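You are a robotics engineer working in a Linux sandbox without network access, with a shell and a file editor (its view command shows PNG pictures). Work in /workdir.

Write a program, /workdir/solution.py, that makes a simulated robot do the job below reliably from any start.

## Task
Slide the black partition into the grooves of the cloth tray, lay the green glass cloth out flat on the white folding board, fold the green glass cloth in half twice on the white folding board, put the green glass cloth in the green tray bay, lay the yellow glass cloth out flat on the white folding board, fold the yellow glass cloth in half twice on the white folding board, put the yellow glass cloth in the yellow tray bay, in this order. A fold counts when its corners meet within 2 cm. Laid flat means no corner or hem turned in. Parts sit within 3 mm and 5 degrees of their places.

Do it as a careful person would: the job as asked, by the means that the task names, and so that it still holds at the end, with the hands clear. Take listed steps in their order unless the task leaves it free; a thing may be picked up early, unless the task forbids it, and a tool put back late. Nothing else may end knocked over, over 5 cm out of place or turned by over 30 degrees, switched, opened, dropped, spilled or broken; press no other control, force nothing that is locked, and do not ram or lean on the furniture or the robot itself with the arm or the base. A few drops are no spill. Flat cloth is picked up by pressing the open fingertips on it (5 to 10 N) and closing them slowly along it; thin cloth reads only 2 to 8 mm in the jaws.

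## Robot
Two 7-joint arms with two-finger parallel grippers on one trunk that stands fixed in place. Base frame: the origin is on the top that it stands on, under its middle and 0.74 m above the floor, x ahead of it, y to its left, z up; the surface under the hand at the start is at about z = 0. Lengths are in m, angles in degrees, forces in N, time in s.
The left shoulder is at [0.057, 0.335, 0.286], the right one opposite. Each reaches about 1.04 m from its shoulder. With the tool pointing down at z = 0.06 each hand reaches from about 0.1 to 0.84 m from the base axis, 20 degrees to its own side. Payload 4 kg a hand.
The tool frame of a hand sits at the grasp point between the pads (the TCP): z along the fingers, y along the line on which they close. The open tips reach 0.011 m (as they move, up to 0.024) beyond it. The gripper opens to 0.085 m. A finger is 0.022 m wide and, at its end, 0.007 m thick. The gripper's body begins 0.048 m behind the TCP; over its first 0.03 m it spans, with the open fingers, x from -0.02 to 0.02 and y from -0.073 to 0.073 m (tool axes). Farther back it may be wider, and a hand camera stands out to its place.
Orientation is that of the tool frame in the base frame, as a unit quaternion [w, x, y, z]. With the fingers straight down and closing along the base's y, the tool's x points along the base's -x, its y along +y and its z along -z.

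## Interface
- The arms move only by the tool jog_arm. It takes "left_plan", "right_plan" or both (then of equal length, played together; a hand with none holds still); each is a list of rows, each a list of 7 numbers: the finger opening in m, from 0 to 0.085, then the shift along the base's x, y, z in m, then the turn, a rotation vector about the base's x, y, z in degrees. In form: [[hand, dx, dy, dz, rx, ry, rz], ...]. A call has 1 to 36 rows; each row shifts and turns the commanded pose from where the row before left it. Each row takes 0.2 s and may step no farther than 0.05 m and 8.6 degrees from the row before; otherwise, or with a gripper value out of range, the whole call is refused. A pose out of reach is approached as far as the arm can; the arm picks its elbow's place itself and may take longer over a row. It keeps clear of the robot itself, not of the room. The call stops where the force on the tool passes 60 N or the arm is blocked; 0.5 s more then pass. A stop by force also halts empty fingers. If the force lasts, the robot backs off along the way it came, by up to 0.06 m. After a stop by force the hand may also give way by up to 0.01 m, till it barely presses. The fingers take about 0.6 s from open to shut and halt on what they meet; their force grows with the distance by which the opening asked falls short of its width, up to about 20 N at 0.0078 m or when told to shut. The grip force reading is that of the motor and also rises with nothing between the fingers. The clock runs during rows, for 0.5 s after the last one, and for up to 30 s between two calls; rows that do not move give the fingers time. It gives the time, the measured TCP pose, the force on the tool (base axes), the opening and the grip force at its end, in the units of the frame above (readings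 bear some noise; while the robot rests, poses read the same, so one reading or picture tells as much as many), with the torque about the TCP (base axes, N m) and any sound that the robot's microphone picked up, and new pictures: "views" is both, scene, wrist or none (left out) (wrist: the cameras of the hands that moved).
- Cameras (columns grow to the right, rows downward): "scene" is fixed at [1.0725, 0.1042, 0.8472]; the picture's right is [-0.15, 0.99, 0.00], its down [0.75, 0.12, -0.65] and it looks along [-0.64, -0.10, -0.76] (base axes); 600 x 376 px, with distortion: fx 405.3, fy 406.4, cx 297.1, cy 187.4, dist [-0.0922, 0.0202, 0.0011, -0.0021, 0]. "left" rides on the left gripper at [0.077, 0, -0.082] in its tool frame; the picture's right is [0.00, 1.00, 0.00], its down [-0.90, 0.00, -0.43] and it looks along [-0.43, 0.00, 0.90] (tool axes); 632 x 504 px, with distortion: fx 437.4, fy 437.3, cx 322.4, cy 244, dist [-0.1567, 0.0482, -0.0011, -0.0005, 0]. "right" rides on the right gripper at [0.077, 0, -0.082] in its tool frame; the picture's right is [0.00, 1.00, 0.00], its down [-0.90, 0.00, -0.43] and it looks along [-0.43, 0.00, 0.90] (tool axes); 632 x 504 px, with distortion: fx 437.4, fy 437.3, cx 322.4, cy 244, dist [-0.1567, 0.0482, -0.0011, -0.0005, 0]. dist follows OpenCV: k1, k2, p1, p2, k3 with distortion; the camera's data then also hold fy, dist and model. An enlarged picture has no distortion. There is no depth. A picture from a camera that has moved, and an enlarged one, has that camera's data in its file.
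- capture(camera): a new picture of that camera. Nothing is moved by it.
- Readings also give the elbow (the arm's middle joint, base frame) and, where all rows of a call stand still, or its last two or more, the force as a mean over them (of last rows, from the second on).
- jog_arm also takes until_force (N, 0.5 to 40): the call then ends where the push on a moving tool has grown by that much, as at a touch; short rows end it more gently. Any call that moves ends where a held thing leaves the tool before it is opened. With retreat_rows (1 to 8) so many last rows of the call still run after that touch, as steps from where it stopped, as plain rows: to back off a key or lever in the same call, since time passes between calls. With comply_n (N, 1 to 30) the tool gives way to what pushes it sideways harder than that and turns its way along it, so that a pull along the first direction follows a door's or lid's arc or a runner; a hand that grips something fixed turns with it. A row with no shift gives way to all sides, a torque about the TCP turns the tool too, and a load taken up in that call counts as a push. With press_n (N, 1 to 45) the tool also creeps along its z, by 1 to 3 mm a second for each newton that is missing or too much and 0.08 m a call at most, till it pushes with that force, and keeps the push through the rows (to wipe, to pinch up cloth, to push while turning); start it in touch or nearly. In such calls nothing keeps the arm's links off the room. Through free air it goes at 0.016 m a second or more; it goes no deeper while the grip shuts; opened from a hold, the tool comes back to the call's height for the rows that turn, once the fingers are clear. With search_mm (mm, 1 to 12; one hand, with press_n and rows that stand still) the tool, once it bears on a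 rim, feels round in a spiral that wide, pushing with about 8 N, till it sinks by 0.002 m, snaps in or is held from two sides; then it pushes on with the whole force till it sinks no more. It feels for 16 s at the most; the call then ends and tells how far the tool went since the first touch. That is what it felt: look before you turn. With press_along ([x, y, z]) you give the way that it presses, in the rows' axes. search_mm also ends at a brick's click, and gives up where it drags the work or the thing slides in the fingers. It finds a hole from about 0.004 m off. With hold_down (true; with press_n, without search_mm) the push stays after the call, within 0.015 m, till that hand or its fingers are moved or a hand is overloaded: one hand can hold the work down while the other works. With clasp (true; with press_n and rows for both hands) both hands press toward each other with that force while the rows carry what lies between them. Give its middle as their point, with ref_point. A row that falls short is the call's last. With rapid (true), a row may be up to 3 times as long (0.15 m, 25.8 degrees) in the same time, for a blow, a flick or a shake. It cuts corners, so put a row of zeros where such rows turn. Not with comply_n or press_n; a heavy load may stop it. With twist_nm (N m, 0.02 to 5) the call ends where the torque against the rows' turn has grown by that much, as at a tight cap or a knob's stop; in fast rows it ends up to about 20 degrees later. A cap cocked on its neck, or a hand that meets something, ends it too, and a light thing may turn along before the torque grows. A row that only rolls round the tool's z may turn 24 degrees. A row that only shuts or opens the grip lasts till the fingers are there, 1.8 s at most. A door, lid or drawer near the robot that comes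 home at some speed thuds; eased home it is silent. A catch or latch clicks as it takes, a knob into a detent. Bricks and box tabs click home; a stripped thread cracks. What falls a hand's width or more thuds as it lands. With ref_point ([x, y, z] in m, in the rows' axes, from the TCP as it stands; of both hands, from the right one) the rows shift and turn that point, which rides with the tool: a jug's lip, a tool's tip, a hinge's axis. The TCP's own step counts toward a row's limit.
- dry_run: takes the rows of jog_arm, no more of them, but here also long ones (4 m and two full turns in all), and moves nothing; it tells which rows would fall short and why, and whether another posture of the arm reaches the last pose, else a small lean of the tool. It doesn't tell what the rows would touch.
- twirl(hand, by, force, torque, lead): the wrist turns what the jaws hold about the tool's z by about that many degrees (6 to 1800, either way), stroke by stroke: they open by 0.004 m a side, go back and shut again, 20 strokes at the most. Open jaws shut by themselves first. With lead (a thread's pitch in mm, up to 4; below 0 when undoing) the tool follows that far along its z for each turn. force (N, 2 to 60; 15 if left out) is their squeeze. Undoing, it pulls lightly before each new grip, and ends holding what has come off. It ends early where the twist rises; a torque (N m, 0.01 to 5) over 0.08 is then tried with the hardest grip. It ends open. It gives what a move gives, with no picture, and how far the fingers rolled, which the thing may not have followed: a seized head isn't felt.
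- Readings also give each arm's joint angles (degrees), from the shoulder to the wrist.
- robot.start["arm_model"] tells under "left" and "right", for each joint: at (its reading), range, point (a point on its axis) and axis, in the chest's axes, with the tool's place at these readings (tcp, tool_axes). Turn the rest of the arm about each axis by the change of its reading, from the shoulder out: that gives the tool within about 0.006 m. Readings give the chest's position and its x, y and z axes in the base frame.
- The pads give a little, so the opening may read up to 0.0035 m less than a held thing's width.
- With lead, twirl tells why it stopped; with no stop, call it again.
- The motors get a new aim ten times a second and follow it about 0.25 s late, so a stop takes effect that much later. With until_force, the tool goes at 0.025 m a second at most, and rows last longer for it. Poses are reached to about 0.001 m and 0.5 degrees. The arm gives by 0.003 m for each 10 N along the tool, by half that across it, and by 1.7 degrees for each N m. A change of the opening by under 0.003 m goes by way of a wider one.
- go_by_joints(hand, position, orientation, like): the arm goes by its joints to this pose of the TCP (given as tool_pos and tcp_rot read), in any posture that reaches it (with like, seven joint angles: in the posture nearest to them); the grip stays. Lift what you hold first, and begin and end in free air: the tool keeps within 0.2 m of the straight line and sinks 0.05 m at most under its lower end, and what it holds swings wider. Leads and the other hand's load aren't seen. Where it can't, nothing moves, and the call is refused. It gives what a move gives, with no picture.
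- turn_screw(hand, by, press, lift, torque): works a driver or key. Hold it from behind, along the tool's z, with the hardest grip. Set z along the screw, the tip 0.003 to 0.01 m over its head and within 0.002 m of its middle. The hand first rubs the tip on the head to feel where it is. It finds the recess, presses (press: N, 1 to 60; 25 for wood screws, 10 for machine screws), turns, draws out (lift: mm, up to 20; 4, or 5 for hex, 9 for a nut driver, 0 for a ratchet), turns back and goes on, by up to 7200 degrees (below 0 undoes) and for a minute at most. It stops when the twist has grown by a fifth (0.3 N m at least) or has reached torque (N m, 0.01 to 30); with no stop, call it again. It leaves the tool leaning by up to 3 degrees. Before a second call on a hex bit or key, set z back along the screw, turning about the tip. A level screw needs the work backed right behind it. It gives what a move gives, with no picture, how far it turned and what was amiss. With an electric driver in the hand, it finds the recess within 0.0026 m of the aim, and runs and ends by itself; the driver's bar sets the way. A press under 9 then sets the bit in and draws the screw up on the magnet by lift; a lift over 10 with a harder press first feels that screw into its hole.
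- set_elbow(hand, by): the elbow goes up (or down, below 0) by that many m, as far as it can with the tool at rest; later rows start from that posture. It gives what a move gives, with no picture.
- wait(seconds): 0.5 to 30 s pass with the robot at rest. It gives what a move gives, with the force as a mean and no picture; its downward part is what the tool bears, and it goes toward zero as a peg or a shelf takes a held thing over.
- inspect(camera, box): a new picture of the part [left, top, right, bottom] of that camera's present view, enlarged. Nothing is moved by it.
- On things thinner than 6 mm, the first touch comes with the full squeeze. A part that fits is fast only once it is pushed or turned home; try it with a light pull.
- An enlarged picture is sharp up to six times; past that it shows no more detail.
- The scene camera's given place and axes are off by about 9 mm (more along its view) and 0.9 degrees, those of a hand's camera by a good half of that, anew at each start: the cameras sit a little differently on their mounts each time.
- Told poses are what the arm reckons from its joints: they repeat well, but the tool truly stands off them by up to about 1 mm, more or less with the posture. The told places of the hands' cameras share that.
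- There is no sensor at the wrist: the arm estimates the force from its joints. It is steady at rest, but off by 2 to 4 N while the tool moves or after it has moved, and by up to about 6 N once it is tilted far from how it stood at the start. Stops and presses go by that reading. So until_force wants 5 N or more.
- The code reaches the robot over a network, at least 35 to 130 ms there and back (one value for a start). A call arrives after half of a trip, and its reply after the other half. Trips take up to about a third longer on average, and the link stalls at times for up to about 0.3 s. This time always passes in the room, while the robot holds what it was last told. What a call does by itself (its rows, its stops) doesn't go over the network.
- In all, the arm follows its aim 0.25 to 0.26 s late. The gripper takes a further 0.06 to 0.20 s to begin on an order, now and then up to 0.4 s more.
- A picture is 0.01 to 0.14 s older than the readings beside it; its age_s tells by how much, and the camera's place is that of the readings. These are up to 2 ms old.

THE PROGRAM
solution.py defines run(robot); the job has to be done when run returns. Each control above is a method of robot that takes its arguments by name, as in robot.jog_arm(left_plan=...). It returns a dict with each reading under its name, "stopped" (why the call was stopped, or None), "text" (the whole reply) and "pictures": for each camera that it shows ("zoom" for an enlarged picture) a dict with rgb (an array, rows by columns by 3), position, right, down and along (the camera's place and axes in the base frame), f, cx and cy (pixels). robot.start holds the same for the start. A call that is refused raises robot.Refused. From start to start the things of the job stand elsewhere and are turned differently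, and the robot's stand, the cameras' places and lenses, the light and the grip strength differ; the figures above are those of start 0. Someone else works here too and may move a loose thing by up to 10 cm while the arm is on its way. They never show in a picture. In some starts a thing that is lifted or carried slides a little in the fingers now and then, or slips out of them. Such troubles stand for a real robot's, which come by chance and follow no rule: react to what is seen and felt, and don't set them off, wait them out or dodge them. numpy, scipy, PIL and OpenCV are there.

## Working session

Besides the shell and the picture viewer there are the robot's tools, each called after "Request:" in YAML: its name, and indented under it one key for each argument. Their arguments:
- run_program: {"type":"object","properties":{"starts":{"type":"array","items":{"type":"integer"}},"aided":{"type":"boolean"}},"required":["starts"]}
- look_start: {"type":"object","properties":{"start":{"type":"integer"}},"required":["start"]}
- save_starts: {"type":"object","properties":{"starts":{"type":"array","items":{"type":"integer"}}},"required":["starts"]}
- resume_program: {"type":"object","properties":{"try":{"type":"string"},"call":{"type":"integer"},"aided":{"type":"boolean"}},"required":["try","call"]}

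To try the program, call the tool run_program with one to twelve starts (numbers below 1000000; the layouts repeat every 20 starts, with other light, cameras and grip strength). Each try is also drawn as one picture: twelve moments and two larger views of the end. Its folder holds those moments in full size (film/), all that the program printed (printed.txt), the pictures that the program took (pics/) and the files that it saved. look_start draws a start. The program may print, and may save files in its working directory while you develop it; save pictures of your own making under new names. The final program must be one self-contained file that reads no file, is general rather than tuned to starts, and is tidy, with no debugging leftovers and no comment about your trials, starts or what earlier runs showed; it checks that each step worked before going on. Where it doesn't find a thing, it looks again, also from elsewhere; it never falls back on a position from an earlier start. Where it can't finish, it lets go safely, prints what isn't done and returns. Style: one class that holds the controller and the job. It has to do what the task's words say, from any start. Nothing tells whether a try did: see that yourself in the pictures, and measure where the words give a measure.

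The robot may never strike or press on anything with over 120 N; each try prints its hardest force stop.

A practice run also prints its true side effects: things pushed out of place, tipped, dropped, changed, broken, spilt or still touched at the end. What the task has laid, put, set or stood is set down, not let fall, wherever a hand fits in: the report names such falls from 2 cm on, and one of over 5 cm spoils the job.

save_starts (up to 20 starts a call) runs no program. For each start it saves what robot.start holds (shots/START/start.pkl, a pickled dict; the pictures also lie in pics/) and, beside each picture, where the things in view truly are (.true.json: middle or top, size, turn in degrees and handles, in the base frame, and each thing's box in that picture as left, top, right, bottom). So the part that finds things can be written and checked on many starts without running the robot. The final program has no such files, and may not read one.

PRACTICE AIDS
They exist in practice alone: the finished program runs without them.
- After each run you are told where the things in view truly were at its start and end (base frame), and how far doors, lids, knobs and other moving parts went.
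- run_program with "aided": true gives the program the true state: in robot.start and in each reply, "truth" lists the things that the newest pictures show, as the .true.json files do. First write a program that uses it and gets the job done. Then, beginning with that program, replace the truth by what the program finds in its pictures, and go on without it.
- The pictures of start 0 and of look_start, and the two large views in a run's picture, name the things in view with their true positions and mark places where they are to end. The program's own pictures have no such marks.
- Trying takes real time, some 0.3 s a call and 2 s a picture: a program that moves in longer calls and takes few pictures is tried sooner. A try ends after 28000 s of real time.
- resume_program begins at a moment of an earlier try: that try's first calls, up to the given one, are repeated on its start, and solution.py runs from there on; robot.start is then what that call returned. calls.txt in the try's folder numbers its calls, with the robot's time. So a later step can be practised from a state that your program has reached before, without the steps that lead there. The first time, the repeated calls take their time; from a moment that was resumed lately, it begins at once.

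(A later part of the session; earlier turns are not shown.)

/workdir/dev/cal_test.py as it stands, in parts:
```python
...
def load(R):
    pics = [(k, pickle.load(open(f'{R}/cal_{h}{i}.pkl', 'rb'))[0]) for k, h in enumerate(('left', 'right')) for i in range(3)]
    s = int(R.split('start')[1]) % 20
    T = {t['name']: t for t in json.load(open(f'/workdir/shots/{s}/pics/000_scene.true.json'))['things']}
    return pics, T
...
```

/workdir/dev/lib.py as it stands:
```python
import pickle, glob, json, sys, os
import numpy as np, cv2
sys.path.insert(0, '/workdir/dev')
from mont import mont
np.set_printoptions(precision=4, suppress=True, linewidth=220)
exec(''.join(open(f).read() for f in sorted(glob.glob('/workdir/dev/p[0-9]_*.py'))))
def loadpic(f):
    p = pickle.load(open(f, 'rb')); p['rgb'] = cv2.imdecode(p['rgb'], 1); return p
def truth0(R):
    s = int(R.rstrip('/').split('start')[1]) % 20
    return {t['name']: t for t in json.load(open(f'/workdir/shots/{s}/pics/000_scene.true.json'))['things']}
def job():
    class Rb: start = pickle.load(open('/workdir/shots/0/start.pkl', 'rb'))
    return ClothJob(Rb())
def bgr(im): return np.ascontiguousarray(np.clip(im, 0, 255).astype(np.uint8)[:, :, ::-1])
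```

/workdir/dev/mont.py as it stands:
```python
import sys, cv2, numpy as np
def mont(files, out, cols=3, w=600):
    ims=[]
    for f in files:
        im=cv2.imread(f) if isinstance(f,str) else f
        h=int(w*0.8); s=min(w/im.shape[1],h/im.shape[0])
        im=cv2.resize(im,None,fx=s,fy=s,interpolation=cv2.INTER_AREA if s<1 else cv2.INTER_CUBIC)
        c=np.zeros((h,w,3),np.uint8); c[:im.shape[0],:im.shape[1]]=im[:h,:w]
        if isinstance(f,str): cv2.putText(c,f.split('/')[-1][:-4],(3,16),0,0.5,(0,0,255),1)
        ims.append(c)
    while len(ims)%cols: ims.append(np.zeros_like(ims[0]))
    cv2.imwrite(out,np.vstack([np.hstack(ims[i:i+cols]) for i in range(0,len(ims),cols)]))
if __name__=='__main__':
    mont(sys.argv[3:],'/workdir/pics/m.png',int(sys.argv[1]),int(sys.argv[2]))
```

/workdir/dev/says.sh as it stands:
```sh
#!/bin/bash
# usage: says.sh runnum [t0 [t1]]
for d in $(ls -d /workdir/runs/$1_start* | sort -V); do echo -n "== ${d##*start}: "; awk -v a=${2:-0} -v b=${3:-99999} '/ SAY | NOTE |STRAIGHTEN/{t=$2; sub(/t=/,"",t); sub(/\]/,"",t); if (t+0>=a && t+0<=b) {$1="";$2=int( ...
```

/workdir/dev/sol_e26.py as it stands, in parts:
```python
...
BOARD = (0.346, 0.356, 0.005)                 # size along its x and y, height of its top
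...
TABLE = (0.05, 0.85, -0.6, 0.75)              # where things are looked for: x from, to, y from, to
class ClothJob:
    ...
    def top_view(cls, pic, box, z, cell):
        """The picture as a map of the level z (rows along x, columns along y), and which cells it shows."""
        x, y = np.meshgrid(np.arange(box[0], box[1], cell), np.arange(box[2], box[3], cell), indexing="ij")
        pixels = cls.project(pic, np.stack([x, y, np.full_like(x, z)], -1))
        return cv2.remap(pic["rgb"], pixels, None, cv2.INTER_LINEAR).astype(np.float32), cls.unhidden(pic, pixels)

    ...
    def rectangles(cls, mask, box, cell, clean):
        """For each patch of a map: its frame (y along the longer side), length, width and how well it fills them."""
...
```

```bash
cd /workdir/dev; ./says.sh 038 180 | cut -c1-2500; ls /workdir/runs/038_start129 /workdir/runs/038_start126 | head -120; cat /workdir/runs/038_start129/log.txt | cut -c1-200 | tail -30
```

```text
== 120:  187 g 0.69/0.7; 202 pinch l1.9 r2.2; 202 lay -1; 221 g 0.94/0.96 [272 269 226 258] [1 7 1 1] [0.7 0.4 0. 0.7] in [-3, 0, 29, -2]; 232 pinch l2.2 r1.9; 232 lay -1; 250 STRAIGHTEN set r; 254 g 0.94/0.97 [274 275 262 260] [3 1 2 9] [0.5 1. 0.9 0. ] in [-2, -2, -2, -3]; 254 drag -1.0; 265 g 0.99/1.0 [272 279 270 275] [5 0 3 1] [0.6 1. 0.8 0.2] in [-3, -1, -1, -3]; 277 MISS l2.2 r0.0; 288 g 0.99/1.0 [272 276 266 272] [7 0 4 2] [0. 1. 0.4 1. ] in [-3, -2, -3, -3]; 288 drag 1; 300 g 0.98/0.98 [274 279 265 272] [5 1 4 2] [0.5 1. 0.7 1. ] in [-3, -2, -3, -3]; 311 pinch l2.2 r2.2; 312 lop 1; 312 lop 7; 326 g 0.50/0.54; 326 fold1 [148 282] [[-9, 0, 2], [1, -1, 1]]; 344 pinch l2.2 r2.2; 345 lop 4; 345 lop 10; 365 STRAIGHTEN go_ r; 370 g 0.32/0.34; 372 g 0.32/0.34; 380 CAP;
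== 121:  191 tail d261 m0.29 a108 [81 36]; 200 STRAIGHTEN go_ l; 211 pinch r2.2; 223 tail d297 m0.81 a94 [48 51]; 231 y 0.39/0.44; 245 pinch r6.1; 255 tail d189 m0.55 a87 [141 18]; 274 pinch l2.5; 287 tail d257 m0.46 a71 [93 51]; 298 STRAIGHTEN set l; 312 pinch r2.5; 325 tail d330 m0.96 a84 [87 99]; 325 join [120 -61]; 341 pinch l2.5; 358 STRAIGHTEN set l; 362 apex? [(320, np.float64(1.0)), (72, np.float64(0.7)), (200, np.float64(0.2))]; 362 join [ -6 -23]; 376 pinch l3.2; 376 lay -1; 390 CAP;
== 122:  195 STRAIGHTEN set r; 197 apex? [(223, np.float64(0.7)), (196, np.float64(0.5)), (256, np.float64(0.2))]; 197 join [-48 42]; 208 MISS r0.0; 216 y 0.61/0.62; 229 MISS l0.0 r2.4; 239 y 0.68/0.68; 250 MISS l0.0; 257 y 0.72/0.74; 268 pinch l3.6; 280 tail d225 m0.79 a80 [117 51]; 297 pinch r3.2; 308 tail d294 m0.98 a85 [147 84]; 308 join [81 -1]; 319 pinch l2.4; 334 apex? [(231, np.float64(0.8)), (272, np.float64(0.8)), (167, np.float64(0.8)), (197, np.float64(0.7)), (39, np.float64(0.5)), (107, np.float64(0.5)), (235, np.float6; 334 join [19 29]; 349 pinch l2.0; 349 lay -1; 366 STRAIGHTEN set r; 370 y 0.90/0.93 [275 278 226 229] [3 5 1 3] [1. 0.7 1. 0. ] in [-4, -3, -1, 18]; 387 MISS l1.5 r2.8; 390 CAP;
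== 123:  181 STRAIGHTEN set r; 184 g 0.45/0.48; 199 pinch r2.9; 211 tail d328 m0.57 a73 [114 108]; 211 join [117 -80]; 225 pinch l2.9; 242 STRAIGHTEN set l; 246 apex? [(320, np.float64(0.9)), (234, np.float64(0.9)), (254, np.float64(0.4)), (45, np.float64(0.3))]; 246 join [20 17]; 256 pinch l2.4; 256 lay -1; 274 g 0.88/0.89 [270 271 266 218] [1 0 0 1] [1. 0.7 0.9 0.9] in [-1, -4, -2, -1]; 290 pinch l2.9 r2.9; 290 lay -1; 309 g 0.92/0.94 [277 277 279 229] [1 0 1 5] [1. 0.7 0.9 0.9] in [-1, -4, -1, 0]; 324 pinch l2.4 r2.0; 324 lay -1; 343 g 0.97/0.99 [273 264 272 276] [1 0 2 5] [0.9 0.7 0.5 0.5] in [-2, -3, -1, -1]; 354 pinch l2.4 r2.4; 354 lop 2; 354 lop 2; 368 g 0.51/0.54; 368 fold1 [147 288] [[-1, -12, 0], [3, 3, 1]]; 380 CAP;
== 124:  196 pinch l2.4 r2.9; 196 lay -1; 214 y 0.64/0.67; 231 pinch l2.4 r2.4; 231 lay 1; 249 y 0.96/0.98 [270 259 275 266] [3 2 0 3] [0.5 1. 0.9 0.7] in [-1, -1, -3, -2]; 249 drag -1; 261 y 0.98/1.0 [271 270 278 269] [1 2 1 4] [0.7 1. 0.9 0.6] in [-1, -1, -3, -2]; 272 pinch l2.4 r2.4; 273 lop 3; 273 lop 1; 288 STRAIGHTEN go_ r; 293 y 0.49/0.52; 293 fold1 [144 286] [[-2, 10, 9], [-2, 2, 5]]; 313 pinch l4.3 r3.6; 314 lop 2; 314 lop 3; 333 y 0.26/0.28; 340 y 0.26/0.28; 340 fold2 [141 158] max 26 [[6, 11, -3], [-3, -10, -3], [4, -12, -2], [-6, 11, 6]]; 354 pinch l4.1; 371 bay max 237 [[102, -78, -2], [7, -83, -2], [-37, 76, 2], [-71, 84, 4]]; 371 END;
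== 125:  182 STRAIGHTEN go_ l; 199 pinch r2.3; 211 tail d299 m0.73 a77 [123 69]; 211 join [ 84 -152]; 222 pinch l2.3; 239 STRAIGHTEN set l; 241 apex? [(293, np.float64(0.6)), (28, np.float64(0.2)), (15, np.float64(0.2))]; 249 STRAIGHTEN go_ r; 256 y 0.51/0.56; 270 pinch r3.2; 282 tail d276 m0.06 a64 [21 81]; 292 STRAIGHTEN set r; 305 pinch l4.9; 317 tail d303 m0.72 a91 [33 45]; 326 STRAIGHTEN set l; 335 pinch r2.3; 349 NOJOIN [ 26 -168]; 349 tail d311 m0.00 a36 [54 69]; 359 STRAIGHTEN set r; 361 y 0.35/0.39; 378 pinch r2.3; 391 tail d244 m0.99 a86 [72 87]; 394 CAP;
== 126:  188 join [-35 -60]; 202 pinch r3.5; 202 lay -1; 223 g 0.99/1.0 [270 277 273 277] [5 0 2 0] [0.8 0. 1. 1. ] in [-3, 0, -2, -3]; 223 drag -1; 235 g 0.99/1.0 [269 275 272 281] [4 1 3 1] [0.8 0.8 1. 1. ] in [-3, 0, -2, -3]; 246 pinch l2.4 r2.4; 247 lop 3; 247 lop 1; 261 STRAIGHTEN go_ r; 266 g 0.51/0.53; 266 fold1 [143 283] [[5, 2, 3], [-2, 1, 2]]; 283 pinch l3.5 r2.9; 284 lop 4; 284 lop 6; 302 g 0.25/0.26; 308 g 0.24/0.26; 308 fold2 [142 142] max 16 [[-9, 4, 0], [5, -4, 0], [0, 1, 0], [3, -2, 1]]; 324 pinch l4.0; 340 bay max 35 [[-6, -9, -3], [-14, 17, 0], [9, -9, 0], [11, 1, 1]]; 340 END;
== 127:  196 pinch l2.0 r2.0; 196 lay -1; 214 y 0.58/0.61; 230 pinch l2.9 r2.0; 230 lay -1; 252 y 0.67/0.7; 268 pinch l2.9 r4.8; 268 lay -1; 288 y 0.67/0.71; 304 pinch l3.5 r2.0; 304 lay 1; 323 y 0.94/0.96 [269 252 265 277] [4 1 0 2] [0.8 0.7 0.5 0.8] in [-1, -2, -4, -3]; 323 drag -1; 335 y 0.97/1.0 [266 261 275 279] [4 1 1 2] [0.8 0.7 0.7 0.8] in [0, -2, -4, -3]; 335 drag 1; 348 y 0.98/1.0 [272 267 273 277] [3 0 1 2] [0.9 0.8 0.7 0.8] in [-1, -2, -3, -3]; 363 pinch l2.9 r2.0; 364 lop 3; 364 lop 3; 378 y 0.48/0.52; 378 fold1 [136 288] [[-8, -19, 7], [-8, -9, 2]]; 382 CAP;
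== 128:  182 tail d327 m0.85 a82 [54 93]; 182 join [125 -85]; 197 pinch l3.2; 213 STRAIGHTEN set l; 216 apex? [(315, np.float64(0.3)), (283, np.float64(0.2))]; 224 STRAIGHTEN set r; 226 y 0.26/0.31; 237 pinch r4.4; 247 tail d141 m0.15 a110 [15 27]; 263 pinch l4.4; 275 tail d267 m0.55 a79 [ 72 123]; 283 STRAIGHTEN go_ l; 295 pinch r2.4; 308 tail d319 m0.80 a81 [78 48]; 308 join [115 -84]; 324 pinch l2.4; 343 apex? [(195, np.float64(0.9)), (259, np.float64(0.2))]; 343 join [44 0]; 353 pinch l3.2; 353 lay -1; 371 STRAIGHTEN set r; 374 y 0.50/0.55; 380 CAP;
== 129: 
== 130:  186 y 0.95/0.99 [273 249 260 272] [1 1 5 1] [0.6 0.9 0.2 0.9] in [-4, -4, 0, -1]; 186 drag -1.0; 197 y 0.98/1.0 [270 273 269 275] [1 0 0 3] [0.7 0.9 1. 1. ] in [-4, -4, -3, -2]; 210 pinch l2.0 r2.7; 210 lay -1; 230 y 0.99/1.0 [271 275 272 274] [1 2 1 3] [0.6 1. 0.9 1. ] in [-4, -5, -4, -1]; 241 pinch l2.4 r2.4; 242 lop 4; 242 lop 3; 255 y 0.49/0.54; 255 fold1 [141 285] [[7, -10, 1], [-4, -5, 3]]; 268 pinch l2.4 r2.0; 269 lop 3; 269 lop 1; 287 STRAIGHTEN go_ r; 292 y 0.30/0.34; 294 y 0.30/0.34; 312 pinch r3.6; 326 join [ 64 -112]; 337 pinch l2.4; 337 lay -1; 356 STRAIGHTEN go_ r; 361 y 0.38/0.44; 373 pinch r2.0; 385 tail d338 m0.45 a77 [ 69 117]; 385 join [ 122 -110]; 395 pinch l2.0; 412 apex? [(236, np.float64(0.9)), (237, np.float64(0.4)), (298, np.float64(0.4)), (300, np.float64(0.2))]; 412 join [-43 -38]; 422 pinch l2.0; 422 lay -1; 435 CAP;
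== 131:  187 y 0.97/1.0 [275 275 245 276] [1 1 1 0] [0. 0.9 1. 0.8] in [-6, -3, -2, 5]; 187 drag -1.0; 201 y 0.98/1.0 [272 275 254 277] [2 1 3 6] [0. 0.9 0.9 0.2] in [-6, -3, -1, 11]; 201 drag -1; 214 y 0.98/1.0 [273 275 268 275] [ 2 1 2 14] [0.7 0.9 0.9 0. ] in [-6, -3, -1, 8]; 225 pinch l2.4 r1.6; 225 lay 1; 242 y 0.99/1.0 [274 275 270 278] [3 1 2 3] [0.9 0.9 0.9 1. ] in [-7, -4, -1, -2]; 258 pinch l2.4 r2.8; 259 lop 2; 259 lop 3; 272 y 0.49/0.54; 272 fold1 [144 285] [[5, -4, 3], [0, 0, 5]]; 289 pinch l6.0 r2.0; 290 lop 2; 290 lop 5; 310 y 0.24/0.27; 317 y 0.24/0.27; 317 fold2 [137 143] max 20 [[-12, 4, -3], [3, -10, -2], [5, 10, 3], [6, -4, 3]]; 332 pinch l2.0; 341 y 0.24/0.28; 341 fold2 [141 143] max 40 [[-3, 7, -8], [13, -6, -7], [13, -3, 6], [-23, 2, 8]]; 351 pinch l3.6; 369 bay max 68 [[-24, 12, -2], [25, -35, -2], [0, 6, -2], [-1, 15, 7]]; 369 END;
/workdir/runs/038_start126:
calls.txt
film
film.png
log.txt
p001.pkl
p002.pkl
p003.pkl
p004.pkl
p005.pkl
p006.pkl
p007.pkl
p008.pkl
p009.pkl
p010.pkl
p011.pkl
p012.pkl
p013.pkl
p014.pkl
p015.pkl
p016.pkl
p017.pkl
p018.pkl
p019.pkl
p020.pkl
p021.pkl
p022.pkl
p023.pkl
p024.pkl
p025.pkl
p026.pkl
p027.pkl
p028.pkl
p029.pkl
p030.pkl
p031.pkl
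p032.pkl
p033.pkl
p034.pkl
p035.pkl
p036.pkl
p037.pkl
p038.pkl
p039.pkl
p040.pkl
p041.pkl
p042.pkl
p043.pkl
p044.pkl
p045.pkl
p046.pkl
p047.pkl
p048.pkl
p049.pkl
p050.pkl
p051.pkl
p052.pkl
p053.pkl
p054.pkl
p055.pkl
p056.pkl
p057.pkl
p058.pkl
p059.pkl
p060.pkl
p061.pkl
pics
printed.txt
solution.py

/workdir/runs/038_start129:
calls.txt
film
film.png
log.txt
p001.pkl
p002.pkl
p003.pkl
p004.pkl
p005.pkl
p006.pkl
pics
printed.txt
solution.py
[4 t=2.0]   pic 1 scene
[6 t=4.4]   jog 8 {'rapid': True} ('l', [0.5, 0.108, 0.358, 90.162, 0.324, 0.325], 'F', [-0.7, -1.1, 2.4], 'o', 0.0853, 'j', [18, 25, -15, 64, 7, 90, 57], 'el', [0.24, 0.28, 0.67])
[8 t=4.4]   pic 2 left
[10 t=6.7]   jog 6 {'rapid': True} ('l', [0.5, 0.38, 0.358, 89.919, -0.081, 0.081], 'F', [-0.7, 0.2, 2.1], 'o', 0.0853, 'j', [-13, 18, -10, 75, 3, 86, 93], 'el', [0.19, 0.37, 0.69])
[12 t=6.7]   pic 3 left
[14 t=8.9]   jog 7 {'rapid': True} ('l', [0.3, 0.159, 0.358, 89.919, 0.162, -0.0], 'F', [0.4, -1.5, 0.8], 'o', 0.0853, 'j', [7, -1, -26, 98, 0, 83, 56], 'el', [0.04, 0.34, 0.71])
[16 t=8.9]   pic 4 left
[18 t=11.2]   jog 7 {'rapid': True} ('l', [0.36, 0.42, 0.259, 90.0, 0.0, -0.162], 'F', [-0.9, -0.9, 1.4], 'o', 0.0853, 'j', [-15, 4, 2, 111, 0, 64, 107], 'el', [0.09, 0.34, 0.7]) ('r', [0.5, -0.159, 0
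[19 t=11.2]   pic 5 right
[21 t=13.1]   jog 5 {'rapid': True} ('r', [0.301, -0.159, 0.358, -90.081, 0.243, -0.081], 'F', [-0.4, 0.5, 1.1], 'o', 0.0853, 'j', [-12, -1, -45, 98, -1, 82, 57], 'el', [0.04, -0.33, 0.71])
[23 t=13.1]   pic 6 right
[23 t=13.1] SAY ERROR RuntimeError('the folding board was not found')
[23 t=13.1] Traceback (most recent call last):
  File "solution.py", line 1410, in guarded
    try: body(s); s.say('END')
         ~~~~^^^
  File "solution.py", line 1445, in body
    s.persist(s.calibrate, 2, 'calib')
    ~~~~~~~~~^^^^^^^^^^^^^^^^^^^^^^^^^
  File "solution.py", line 1272, in persist
    worked = step()
  File "solution.py", line 1357, in calibrate
    ok = super().calibrate()
  File "solution.py", line 473, in calibrate
    board, tray = self.search(self.spot_board, "folding board"), self.search(self.spot_tray, "cloth tray")
                  ~~~~~~~~~~~^^^^^^^^^^^^^^^^^^^^^^^^^^^^^^^^^^
  File "solution.py", line 290, in search
    raise RuntimeError("the %s was not found" % name)
RuntimeError: the folding board was not found
```

```bash
cd /workdir/dev; cat > t1.py <<'E'
from lib import *
J = job(); ims=[]
for k in (1,2,3,4):
    p = loadpic('/workdir/runs/038_start129/p%03d.pkl' % k)
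    ims.append(bgr(p['rgb']))
    image, shown = J.top_view(p, TABLE, BOARD[2], 0.004)
    white = image.min(2)*shown
    print(k, np.percentile(white,96), np.percentile(white[shown],[10,50,80,90,96,99]))
    for share in (0.7,0.8,0.6):
        print(share, [(np.round(f,2).tolist(), round(l,3), round(w,3), round(fl,2)) for f,l,w,fl in J.rectangles(white > share*np.percentile(white,96), TABLE, 0.004, 0.06)])
    ims.append(bgr(np.dstack([white]*3)))
mont(ims,'/workdir/pics/m.png',4,480)
E
python3 t1.py
```

```text
1 168.0 [ 55.  80. 111. 147. 168. 174.]
0.7 [([0.48, 0.11, 0.0], np.float64(0.348), np.float64(0.344), np.float64(0.7))]
0.8 [([0.48, 0.11, -1.25], np.float64(0.35), np.float64(0.341), np.float64(0.68))]
0.6 [([0.79, -0.19, 0.0], np.float64(0.236), np.float64(0.104), np.float64(0.78)), ([0.48, 0.11, 0.0], np.float64(0.352), np.float64(0.348), np.float64(0.7)), ([0.08, 0.31, 0.0], np.float64(0.068), np.float64(0.056), np.float64(1.0)), ([0.06, 0.21, 0.0], np.float64(0.068), np.float64(0.028), np.float64(1.0)), ([0.13, -0.23, 0.0], np.float64(0.732), np.float64(0.168), np.float64(0.76))]
2 178.0 [ 64.  96. 173. 179. 183. 186.]
0.7 [([0.49, 0.14, -90.0], np.float64(0.348), np.float64(0.288), np.float64(0.99))]
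0.8 [([0.49, 0.14, -90.0], np.float64(0.348), np.float64(0.288), np.float64(0.98))]
0.6 [([0.49, 0.14, -90.0], np.float64(0.348), np.float64(0.292), np.float64(0.99))]
3 110.0 [ 69.  95. 107. 116. 162. 192.]
0.7 [([0.76, 0.42, 0.0], np.float64(0.32), np.float64(0.172), np.float64(0.9)), ([0.61, 0.41, 0.0], np.float64(0.192), np.float64(0.064), np.float64(0.97)), ([0.47, 0.42, 0.0], np.float64(0.192), np.float64(0.172), np.float64(0.74)), ([0.49, 0.63, -90.0], np.float64(0.336), np.float64(0.228), np.float64(0.89)), ([0.34, 0.43, 0.0], np.float64(0.084), np.float64(0.06), np.float64(1.0)), ([0.2, 0.48, 0.0], np.float64(0.2), np.float64(0.14), np.float64(0.81))]
0.8 [([0.76, 0.42, 0.0], np.float64(0.32), np.float64(0.172), np.float64(0.81)), ([0.6, 0.41, 0.0], np.float64(0.128), np.float64(0.06), np.float64(0.99)), ([0.56, 0.65, 0.0], np.float64(0.196), np.float64(0.188), np.float64(0.9)), ([0.51, 0.41, 0.0], np.float64(0.172), np.float64(0.1), np.float64(0.96))]
0.6 [([0.75, 0.42, 0.0], np.float64(0.32), np.float64(0.196), np.float64(0.9)), ([0.61, 0.41, 0.0], np.float64(0.192), np.float64(0.068), np.float64(0.95)), ([0.34, 0.43, 0.0], np.float64(0.132), np.float64(0.064), np.float64(0.99)), ([0.47, 0.53, 0.0], np.float64(0.432), np.float64(0.368), np.float64(0.66)), ([0.21, 0.48, 0.0], np.float64(0.216), np.float64(0.168), np.float64(0.79))]
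4 177.0 [ 65.  92. 168. 181. 187. 191.]
0.7 [([0.49, 0.16, -90.0], np.float64(0.348), np.float64(0.248), np.float64(0.91))]
0.8 [([0.49, 0.16, -90.0], np.float64(0.348), np.float64(0.244), np.float64(0.92))]
0.6 [([0.49, 0.16, -90.0], np.float64(0.348), np.float64(0.248), np.float64(0.91))]
```

View /workdir/pics/m.png

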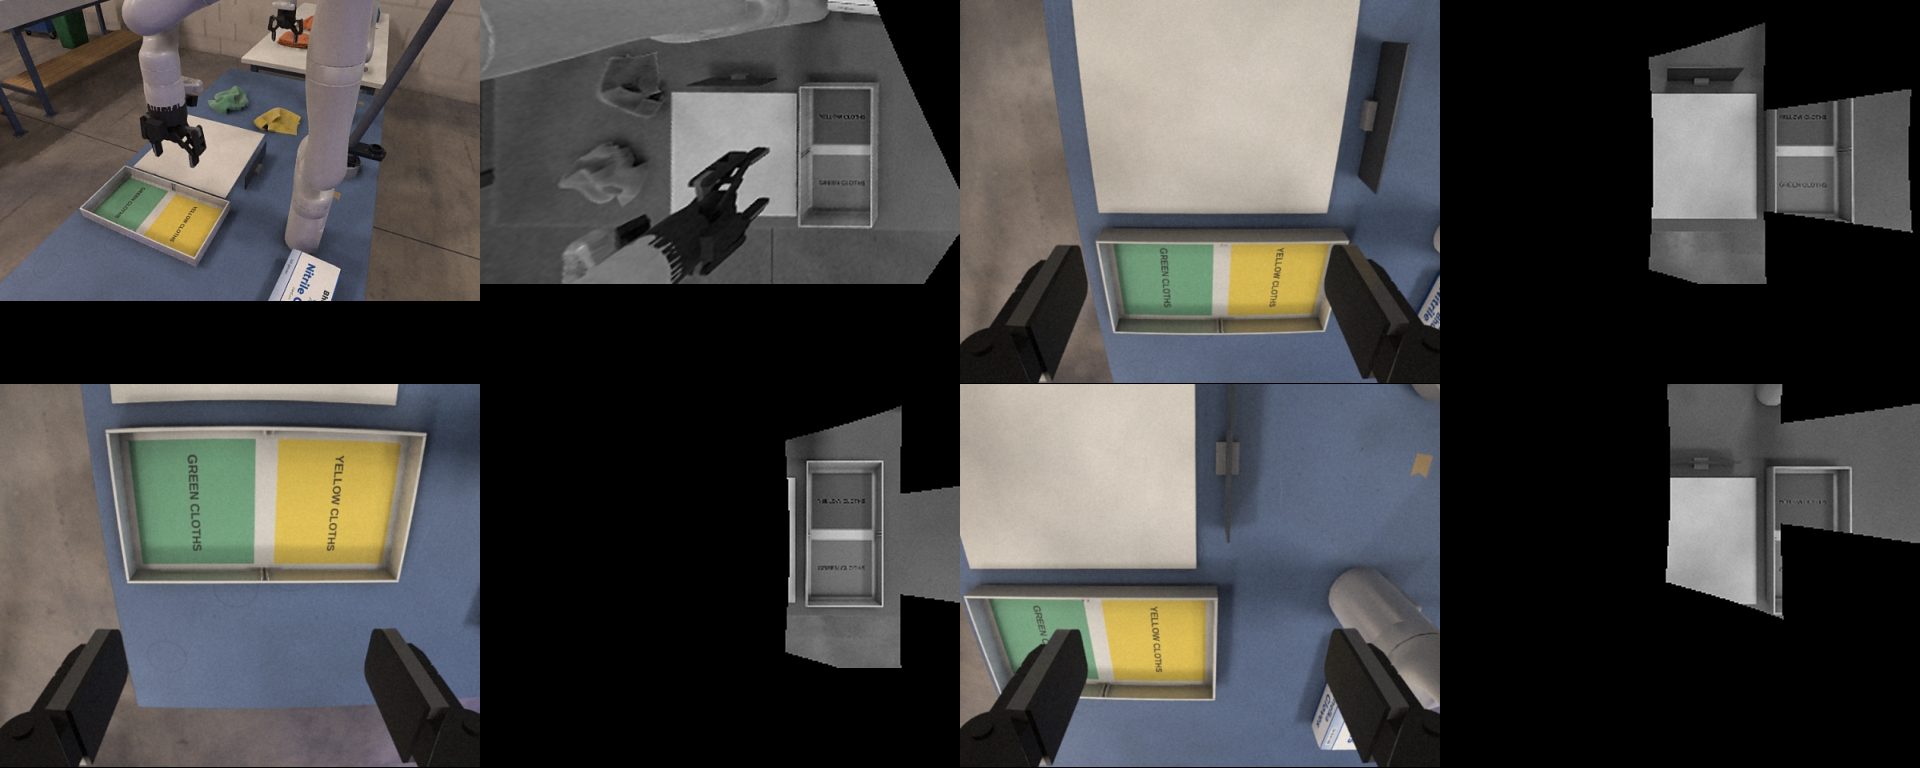

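```bash
cd /workdir/dev; cat > t2.py <<'E'
from lib import *
seen={}
for d in sorted(glob.glob('/workdir/runs/*_start*')):
    s=int(d.split('start')[1])
    if s in seen: continue
    for f in sorted(glob.glob(d+'/p*.pkl'))[:12]:
        p=pickle.load(open(f,'rb'))
        if p.get('camera')=='scene' and 'told' in p: seen[s]=(p['told'][0], p['along'], p['f']); break
for s in range(20):
    p=pickle.load(open(f'/workdir/shots/{s}/start.pkl','rb'))['pictures']['scene']; seen[s]=(p['position'],p['along'],p['f'])
for s in sorted(seen): print(s, s%20, np.round(seen[s][0],2), np.round(seen[s][1],2), round(seen[s][2]))
E
python3 t2.py
```

```text
0 0 [1.07 0.1  0.85] [-0.64 -0.1  -0.76] 405
1 1 [ 0.91 -0.11  0.96] [-0.5   0.14 -0.85] 396
2 2 [1.29 0.01 1.13] [-0.65  0.02 -0.76] 467
3 3 [ 1.02 -0.2   0.84] [-0.62  0.23 -0.75] 400
4 4 [1.19 0.04 0.69] [-0.79 -0.03 -0.61] 423
5 5 [ 0.92 -0.2   0.81] [-0.6   0.25 -0.76] 454
6 6 [1.36 0.49 0.88] [-0.73 -0.32 -0.6 ] 467
7 7 [ 1.26 -0.3   1.08] [-0.64  0.26 -0.73] 467
8 8 [0.99 0.08 0.92] [-0.56 -0.07 -0.82] 399
9 9 [0.9  0.31 0.92] [-0.5  -0.3  -0.81] 342
10 10 [1.05 0.11 0.82] [-0.67 -0.11 -0.74] 410
11 11 [0.82 0.82 0.64] [-0.41 -0.68 -0.6 ] 354
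12 12 [0.95 0.32 0.91] [-0.5  -0.3  -0.81] 344
13 13 [ 0.99 -0.21  0.87] [-0.58  0.24 -0.78] 407
14 14 [ 1.07 -0.16  0.77] [-0.67  0.23 -0.7 ] 422
15 15 [ 1.07 -0.09  0.83] [-0.66  0.11 -0.74] 417
16 16 [1.04 0.01 1.23] [-0.55  0.05 -0.84] 467
17 17 [ 0.9  -0.14  0.88] [-0.59  0.17 -0.79] 405
18 18 [1.07 0.07 0.85] [-0.65 -0.07 -0.76] 397
19 19 [ 0.9  -0.4   0.79] [-0.57  0.44 -0.7 ] 397
100 0 [1.18 0.26 0.69] [-0.74 -0.25 -0.62] 395
101 1 [ 1.37 -0.41  1.48] [-0.56  0.27 -0.79] 467
102 2 [ 0.07 -0.38  0.95] [ 0.38  0.39 -0.84] 372
103 3 [1.16 0.23 0.72] [-0.73 -0.23 -0.65] 389
104 4 [1.05 0.01 0.87] [-0.64 -0.   -0.77] 420
105 5 [1.05 0.05 0.73] [-0.76  0.01 -0.65] 426
106 6 [ 1.35 -0.38  0.83] [-0.76  0.35 -0.56] 467
107 7 [ 1.29 -0.05  1.11] [-0.66  0.07 -0.75] 467
108 8 [ 0.89 -0.32  0.89] [-0.49  0.35 -0.8 ] 360
109 9 [1.17 0.13 0.64] [-0.81 -0.13 -0.57] 412
110 10 [ 1.04 -0.21  0.76] [-0.68  0.24 -0.69] 425
111 11 [ 0.85 -0.27  0.91] [-0.45  0.33 -0.83] 348
120 0 [1.41 0.41 0.92] [-0.73 -0.29 -0.62] 467
121 1 [1.08 0.43 0.74] [-0.63 -0.4  -0.67] 369
122 2 [ 1.13 -0.14  0.75] [-0.72  0.16 -0.67] 426
123 3 [1.16 0.02 0.74] [-0.75 -0.01 -0.66] 425
124 4 [ 1.1  -0.06  0.8 ] [-0.7   0.08 -0.71] 426
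125 5 [0.85 0.52 0.81] [-0.51 -0.45 -0.74] 342
126 6 [ 0.88 -0.22  0.88] [-0.52  0.28 -0.81] 420
127 7 [1.13 0.37 0.71] [-0.68 -0.36 -0.64] 376
128 8 [1.01 0.51 0.76] [-0.56 -0.46 -0.68] 363
129 9 [0.04 0.82 0.69] [ 0.31 -0.71 -0.64] 373
130 10 [ 1.3  -0.08  1.04] [-0.7  0.1 -0.7] 467
131 11 [ 0.9  -0.37  0.81] [-0.53  0.44 -0.73] 384
```

Request:
save_starts:
  starts: [200,201,202,203,204,205,206,207,208,209,210,211,212,213,214,215,216,217,218,219]

```text
shots/200: start.pkl, pics/000_scene.true.json, pics/000_right.true.json, pics/000_left.true.json
shots/201: start.pkl, pics/000_scene.true.json, pics/000_right.true.json, pics/000_left.true.json
shots/202: start.pkl, pics/000_scene.true.json, pics/000_right.true.json, pics/000_left.true.json
shots/203: start.pkl, pics/000_scene.true.json, pics/000_right.true.json, pics/000_left.true.json
shots/204: start.pkl, pics/000_scene.true.json, pics/000_right.true.json, pics/000_left.true.json
shots/205: start.pkl, pics/000_scene.true.json, pics/000_right.true.json, pics/000_left.true.json
shots/206: start.pkl, pics/000_scene.true.json, pics/000_right.true.json, pics/000_left.true.json
shots/207: start.pkl, pics/000_scene.true.json, pics/000_right.true.json, pics/000_left.true.json
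shots/208: start.pkl, pics/000_scene.true.json, pics/000_right.true.json, pics/000_left.true.json
shots/209: start.pkl, pics/000_scene.true.json, pics/000_right.true.json, pics/000_left.true.json
shots/210: start.pkl, pics/000_scene.true.json, pics/000_right.true.json, pics/000_left.true.json
shots/211: start.pkl, pics/000_scene.true.json, pics/000_right.true.json, pics/000_left.true.json
shots/212: start.pkl, pics/000_scene.true.json, pics/000_right.true.json, pics/000_left.true.json
shots/213: start.pkl, pics/000_scene.true.json, pics/000_right.true.json, pics/000_left.true.json
shots/214: start.pkl, pics/000_scene.true.json, pics/000_right.true.json, pics/000_left.true.json
shots/215: start.pkl, pics/000_scene.true.json, pics/000_right.true.json, pics/000_left.true.json
shots/216: start.pkl, pics/000_scene.true.json, pics/000_right.true.json, pics/000_left.true.json
shots/217: start.pkl, pics/000_scene.true.json, pics/000_right.true.json, pics/000_left.true.json
shots/218: start.pkl, pics/000_scene.true.json, pics/000_right.true.json, pics/000_left.true.json
shots/219: start.pkl, pics/000_scene.true.json, pics/000_right.true.json, pics/000_left.true.json
```

```bash
cd /workdir/dev; cat > t2.py <<'E'
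from lib import *
ims=[]
for s in range(200,220):
    p=pickle.load(open(f'/workdir/shots/{s}/start.pkl','rb'))['pictures']['scene']; print(s, np.round(p['position'],2), np.round(p['along'],2), round(p['f']))
    im=bgr(p['rgb']); cv2.putText(im,str(s),(5,25),0,0.8,(0,0,255),2); ims.append(im)
mont(ims,'/workdir/pics/m.png',5,390)
E
python3 t2.py; ls /workdir/runs | grep -E "start(11|102)$"
```

```text
200 [0.98 0.39 0.86] [-0.53 -0.36 -0.77] 345
201 [ 1.13 -0.13  0.75] [-0.72  0.15 -0.68] 426
202 [ 1.41 -0.29  0.91] [-0.75  0.25 -0.62] 467
203 [1.13 0.43 0.66] [-0.69 -0.41 -0.6 ] 386
204 [1.02 0.08 0.9 ] [-0.59 -0.07 -0.8 ] 402
205 [ 1.32 -0.12  0.92] [-0.76  0.15 -0.63] 467
206 [ 1.02 -0.31  0.68] [-0.69  0.39 -0.62] 422
207 [ 0.91 -0.47  1.24] [-0.39  0.37 -0.84] 455
208 [1.18 0.03 0.72] [-0.77 -0.02 -0.64] 426
209 [1.06 0.46 0.67] [-0.67 -0.43 -0.61] 380
210 [1.12 0.17 0.72] [-0.75 -0.17 -0.65] 398
211 [ 0.67 -0.45  0.88] [-0.32  0.49 -0.81] 342
212 [1.09 0.14 0.83] [-0.65 -0.13 -0.75] 403
213 [ 1.24 -0.12  1.15] [-0.62  0.13 -0.78] 467
214 [ 0.89 -0.31  0.86] [-0.51  0.37 -0.78] 370
215 [ 1.04 -0.38  0.71] [-0.65  0.42 -0.63] 419
216 [0.29 0.75 0.86] [-0.01 -0.6  -0.8 ] 322
217 [ 0.81 -0.43  0.8 ] [-0.52  0.44 -0.73] 427
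218 [1.31 0.47 1.02] [-0.65 -0.33 -0.69] 467
219 [ 1.09 -0.21  0.69] [-0.74  0.24 -0.62] 428
010_start11
011_start11
012_start11
033_start11
034_start11
035_start102
```

View /workdir/pics/m.png

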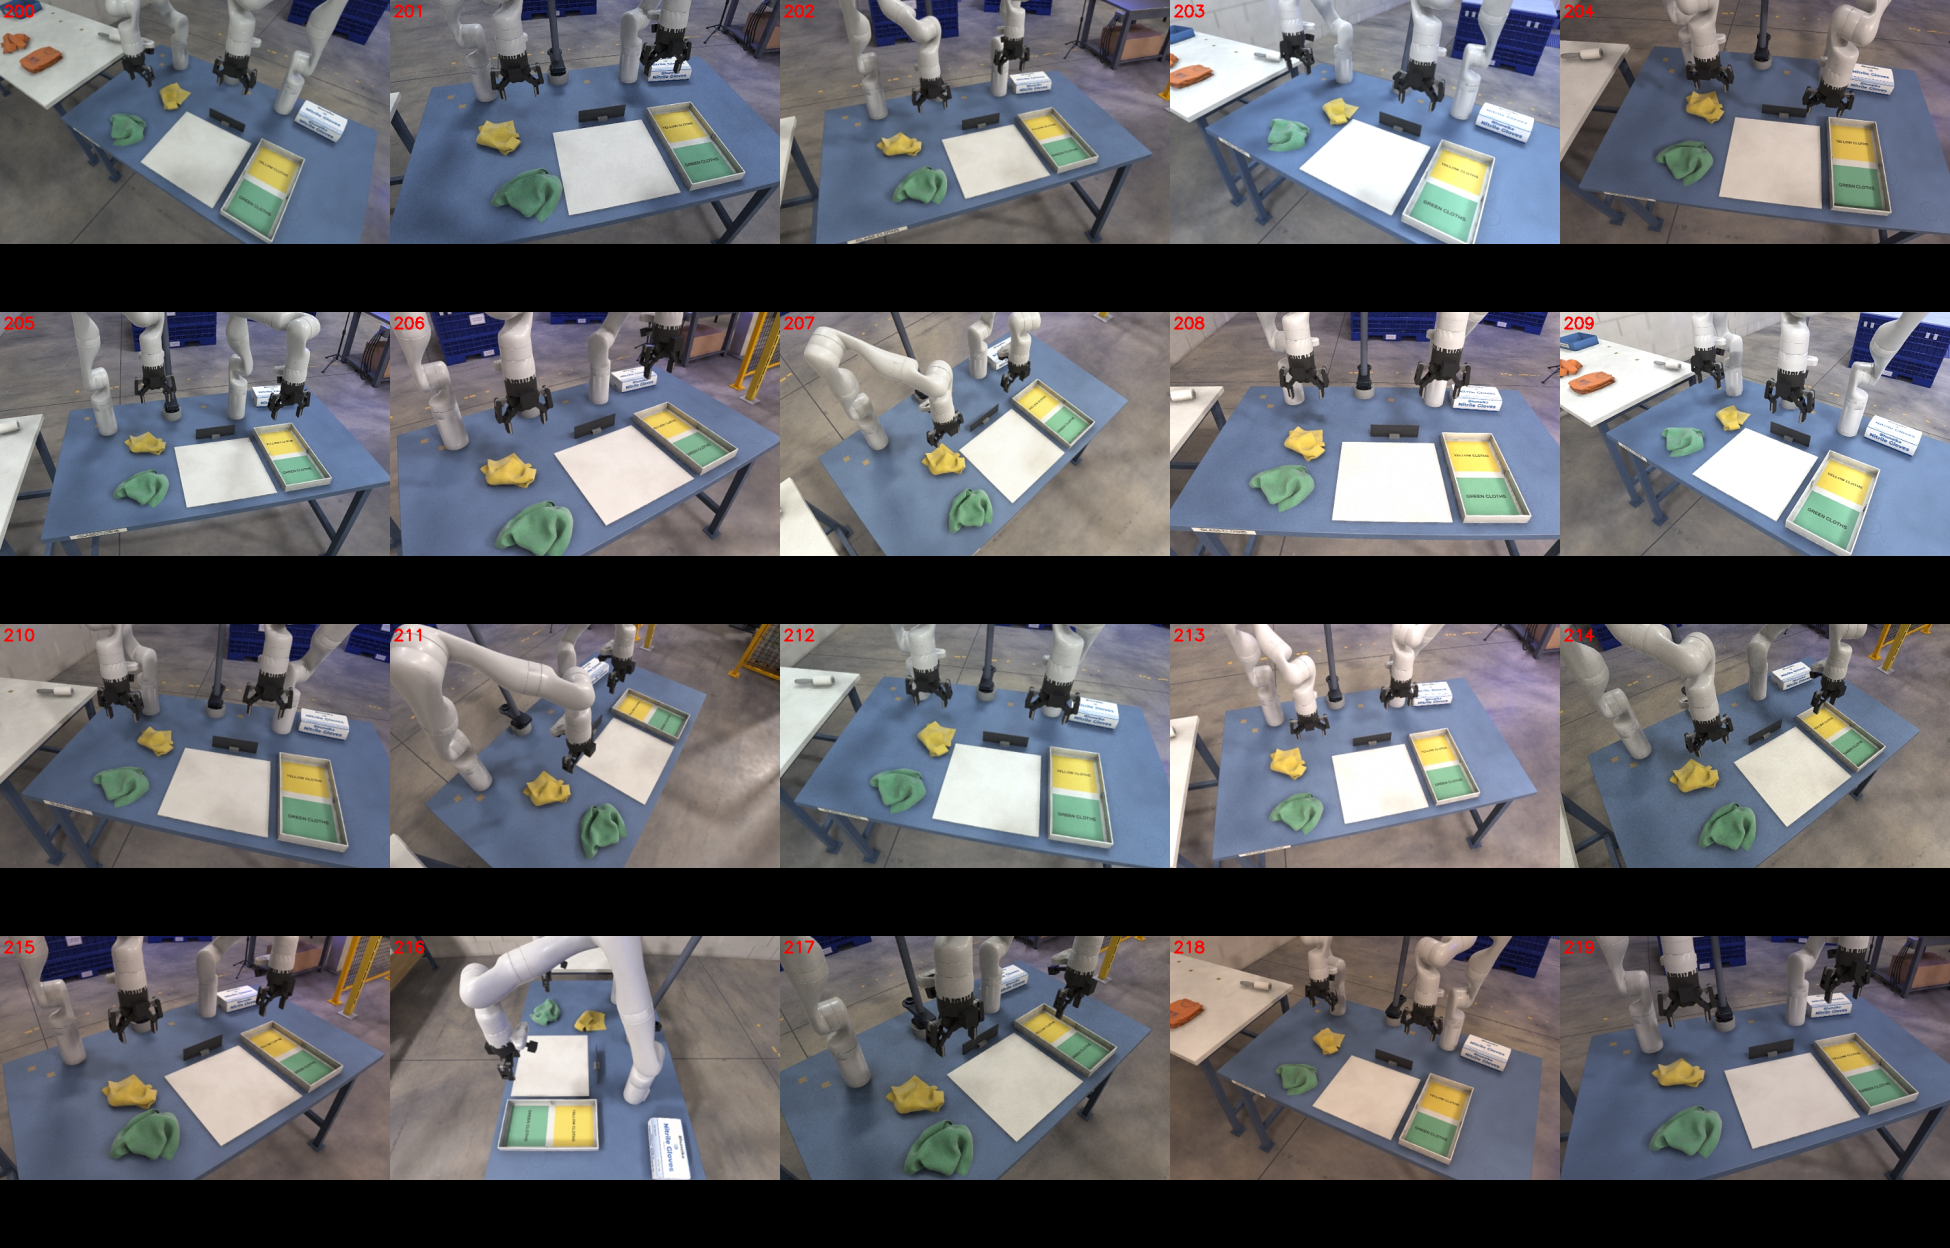

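```bash
cd /workdir/dev; python3 tags2.py 6 330 look,ridge 320 375 038_start120; cp ../pics/m.png ../pics/a.png;  python3 tags2.py 6 330 look,ridge 250 295 038_start130; cp ../pics/m.png ../pics/b.png; python3 tags2.py 6 330 look,ridge,hung 260 345 038_start126; cp ../pics/m.png ../pics/c.png; python3 tags2.py 6 330 look,ridge,hung 290 375 038_start124; cp ../pics/m.png ../pics/d.png; python3 -c "
import cv2,numpy as np
ims=[cv2.imread('/workdir/pics/%s.png'%k) for k in 'abcd']
w=max(i.shape[1] for i in ims)
cv2.imwrite('/workdir/pics/m.png',np.vstack([np.pad(i,((0,0),(0,w-i.shape[1]),(0,0))) for i in ims]))"
```

```text
(no output)
```

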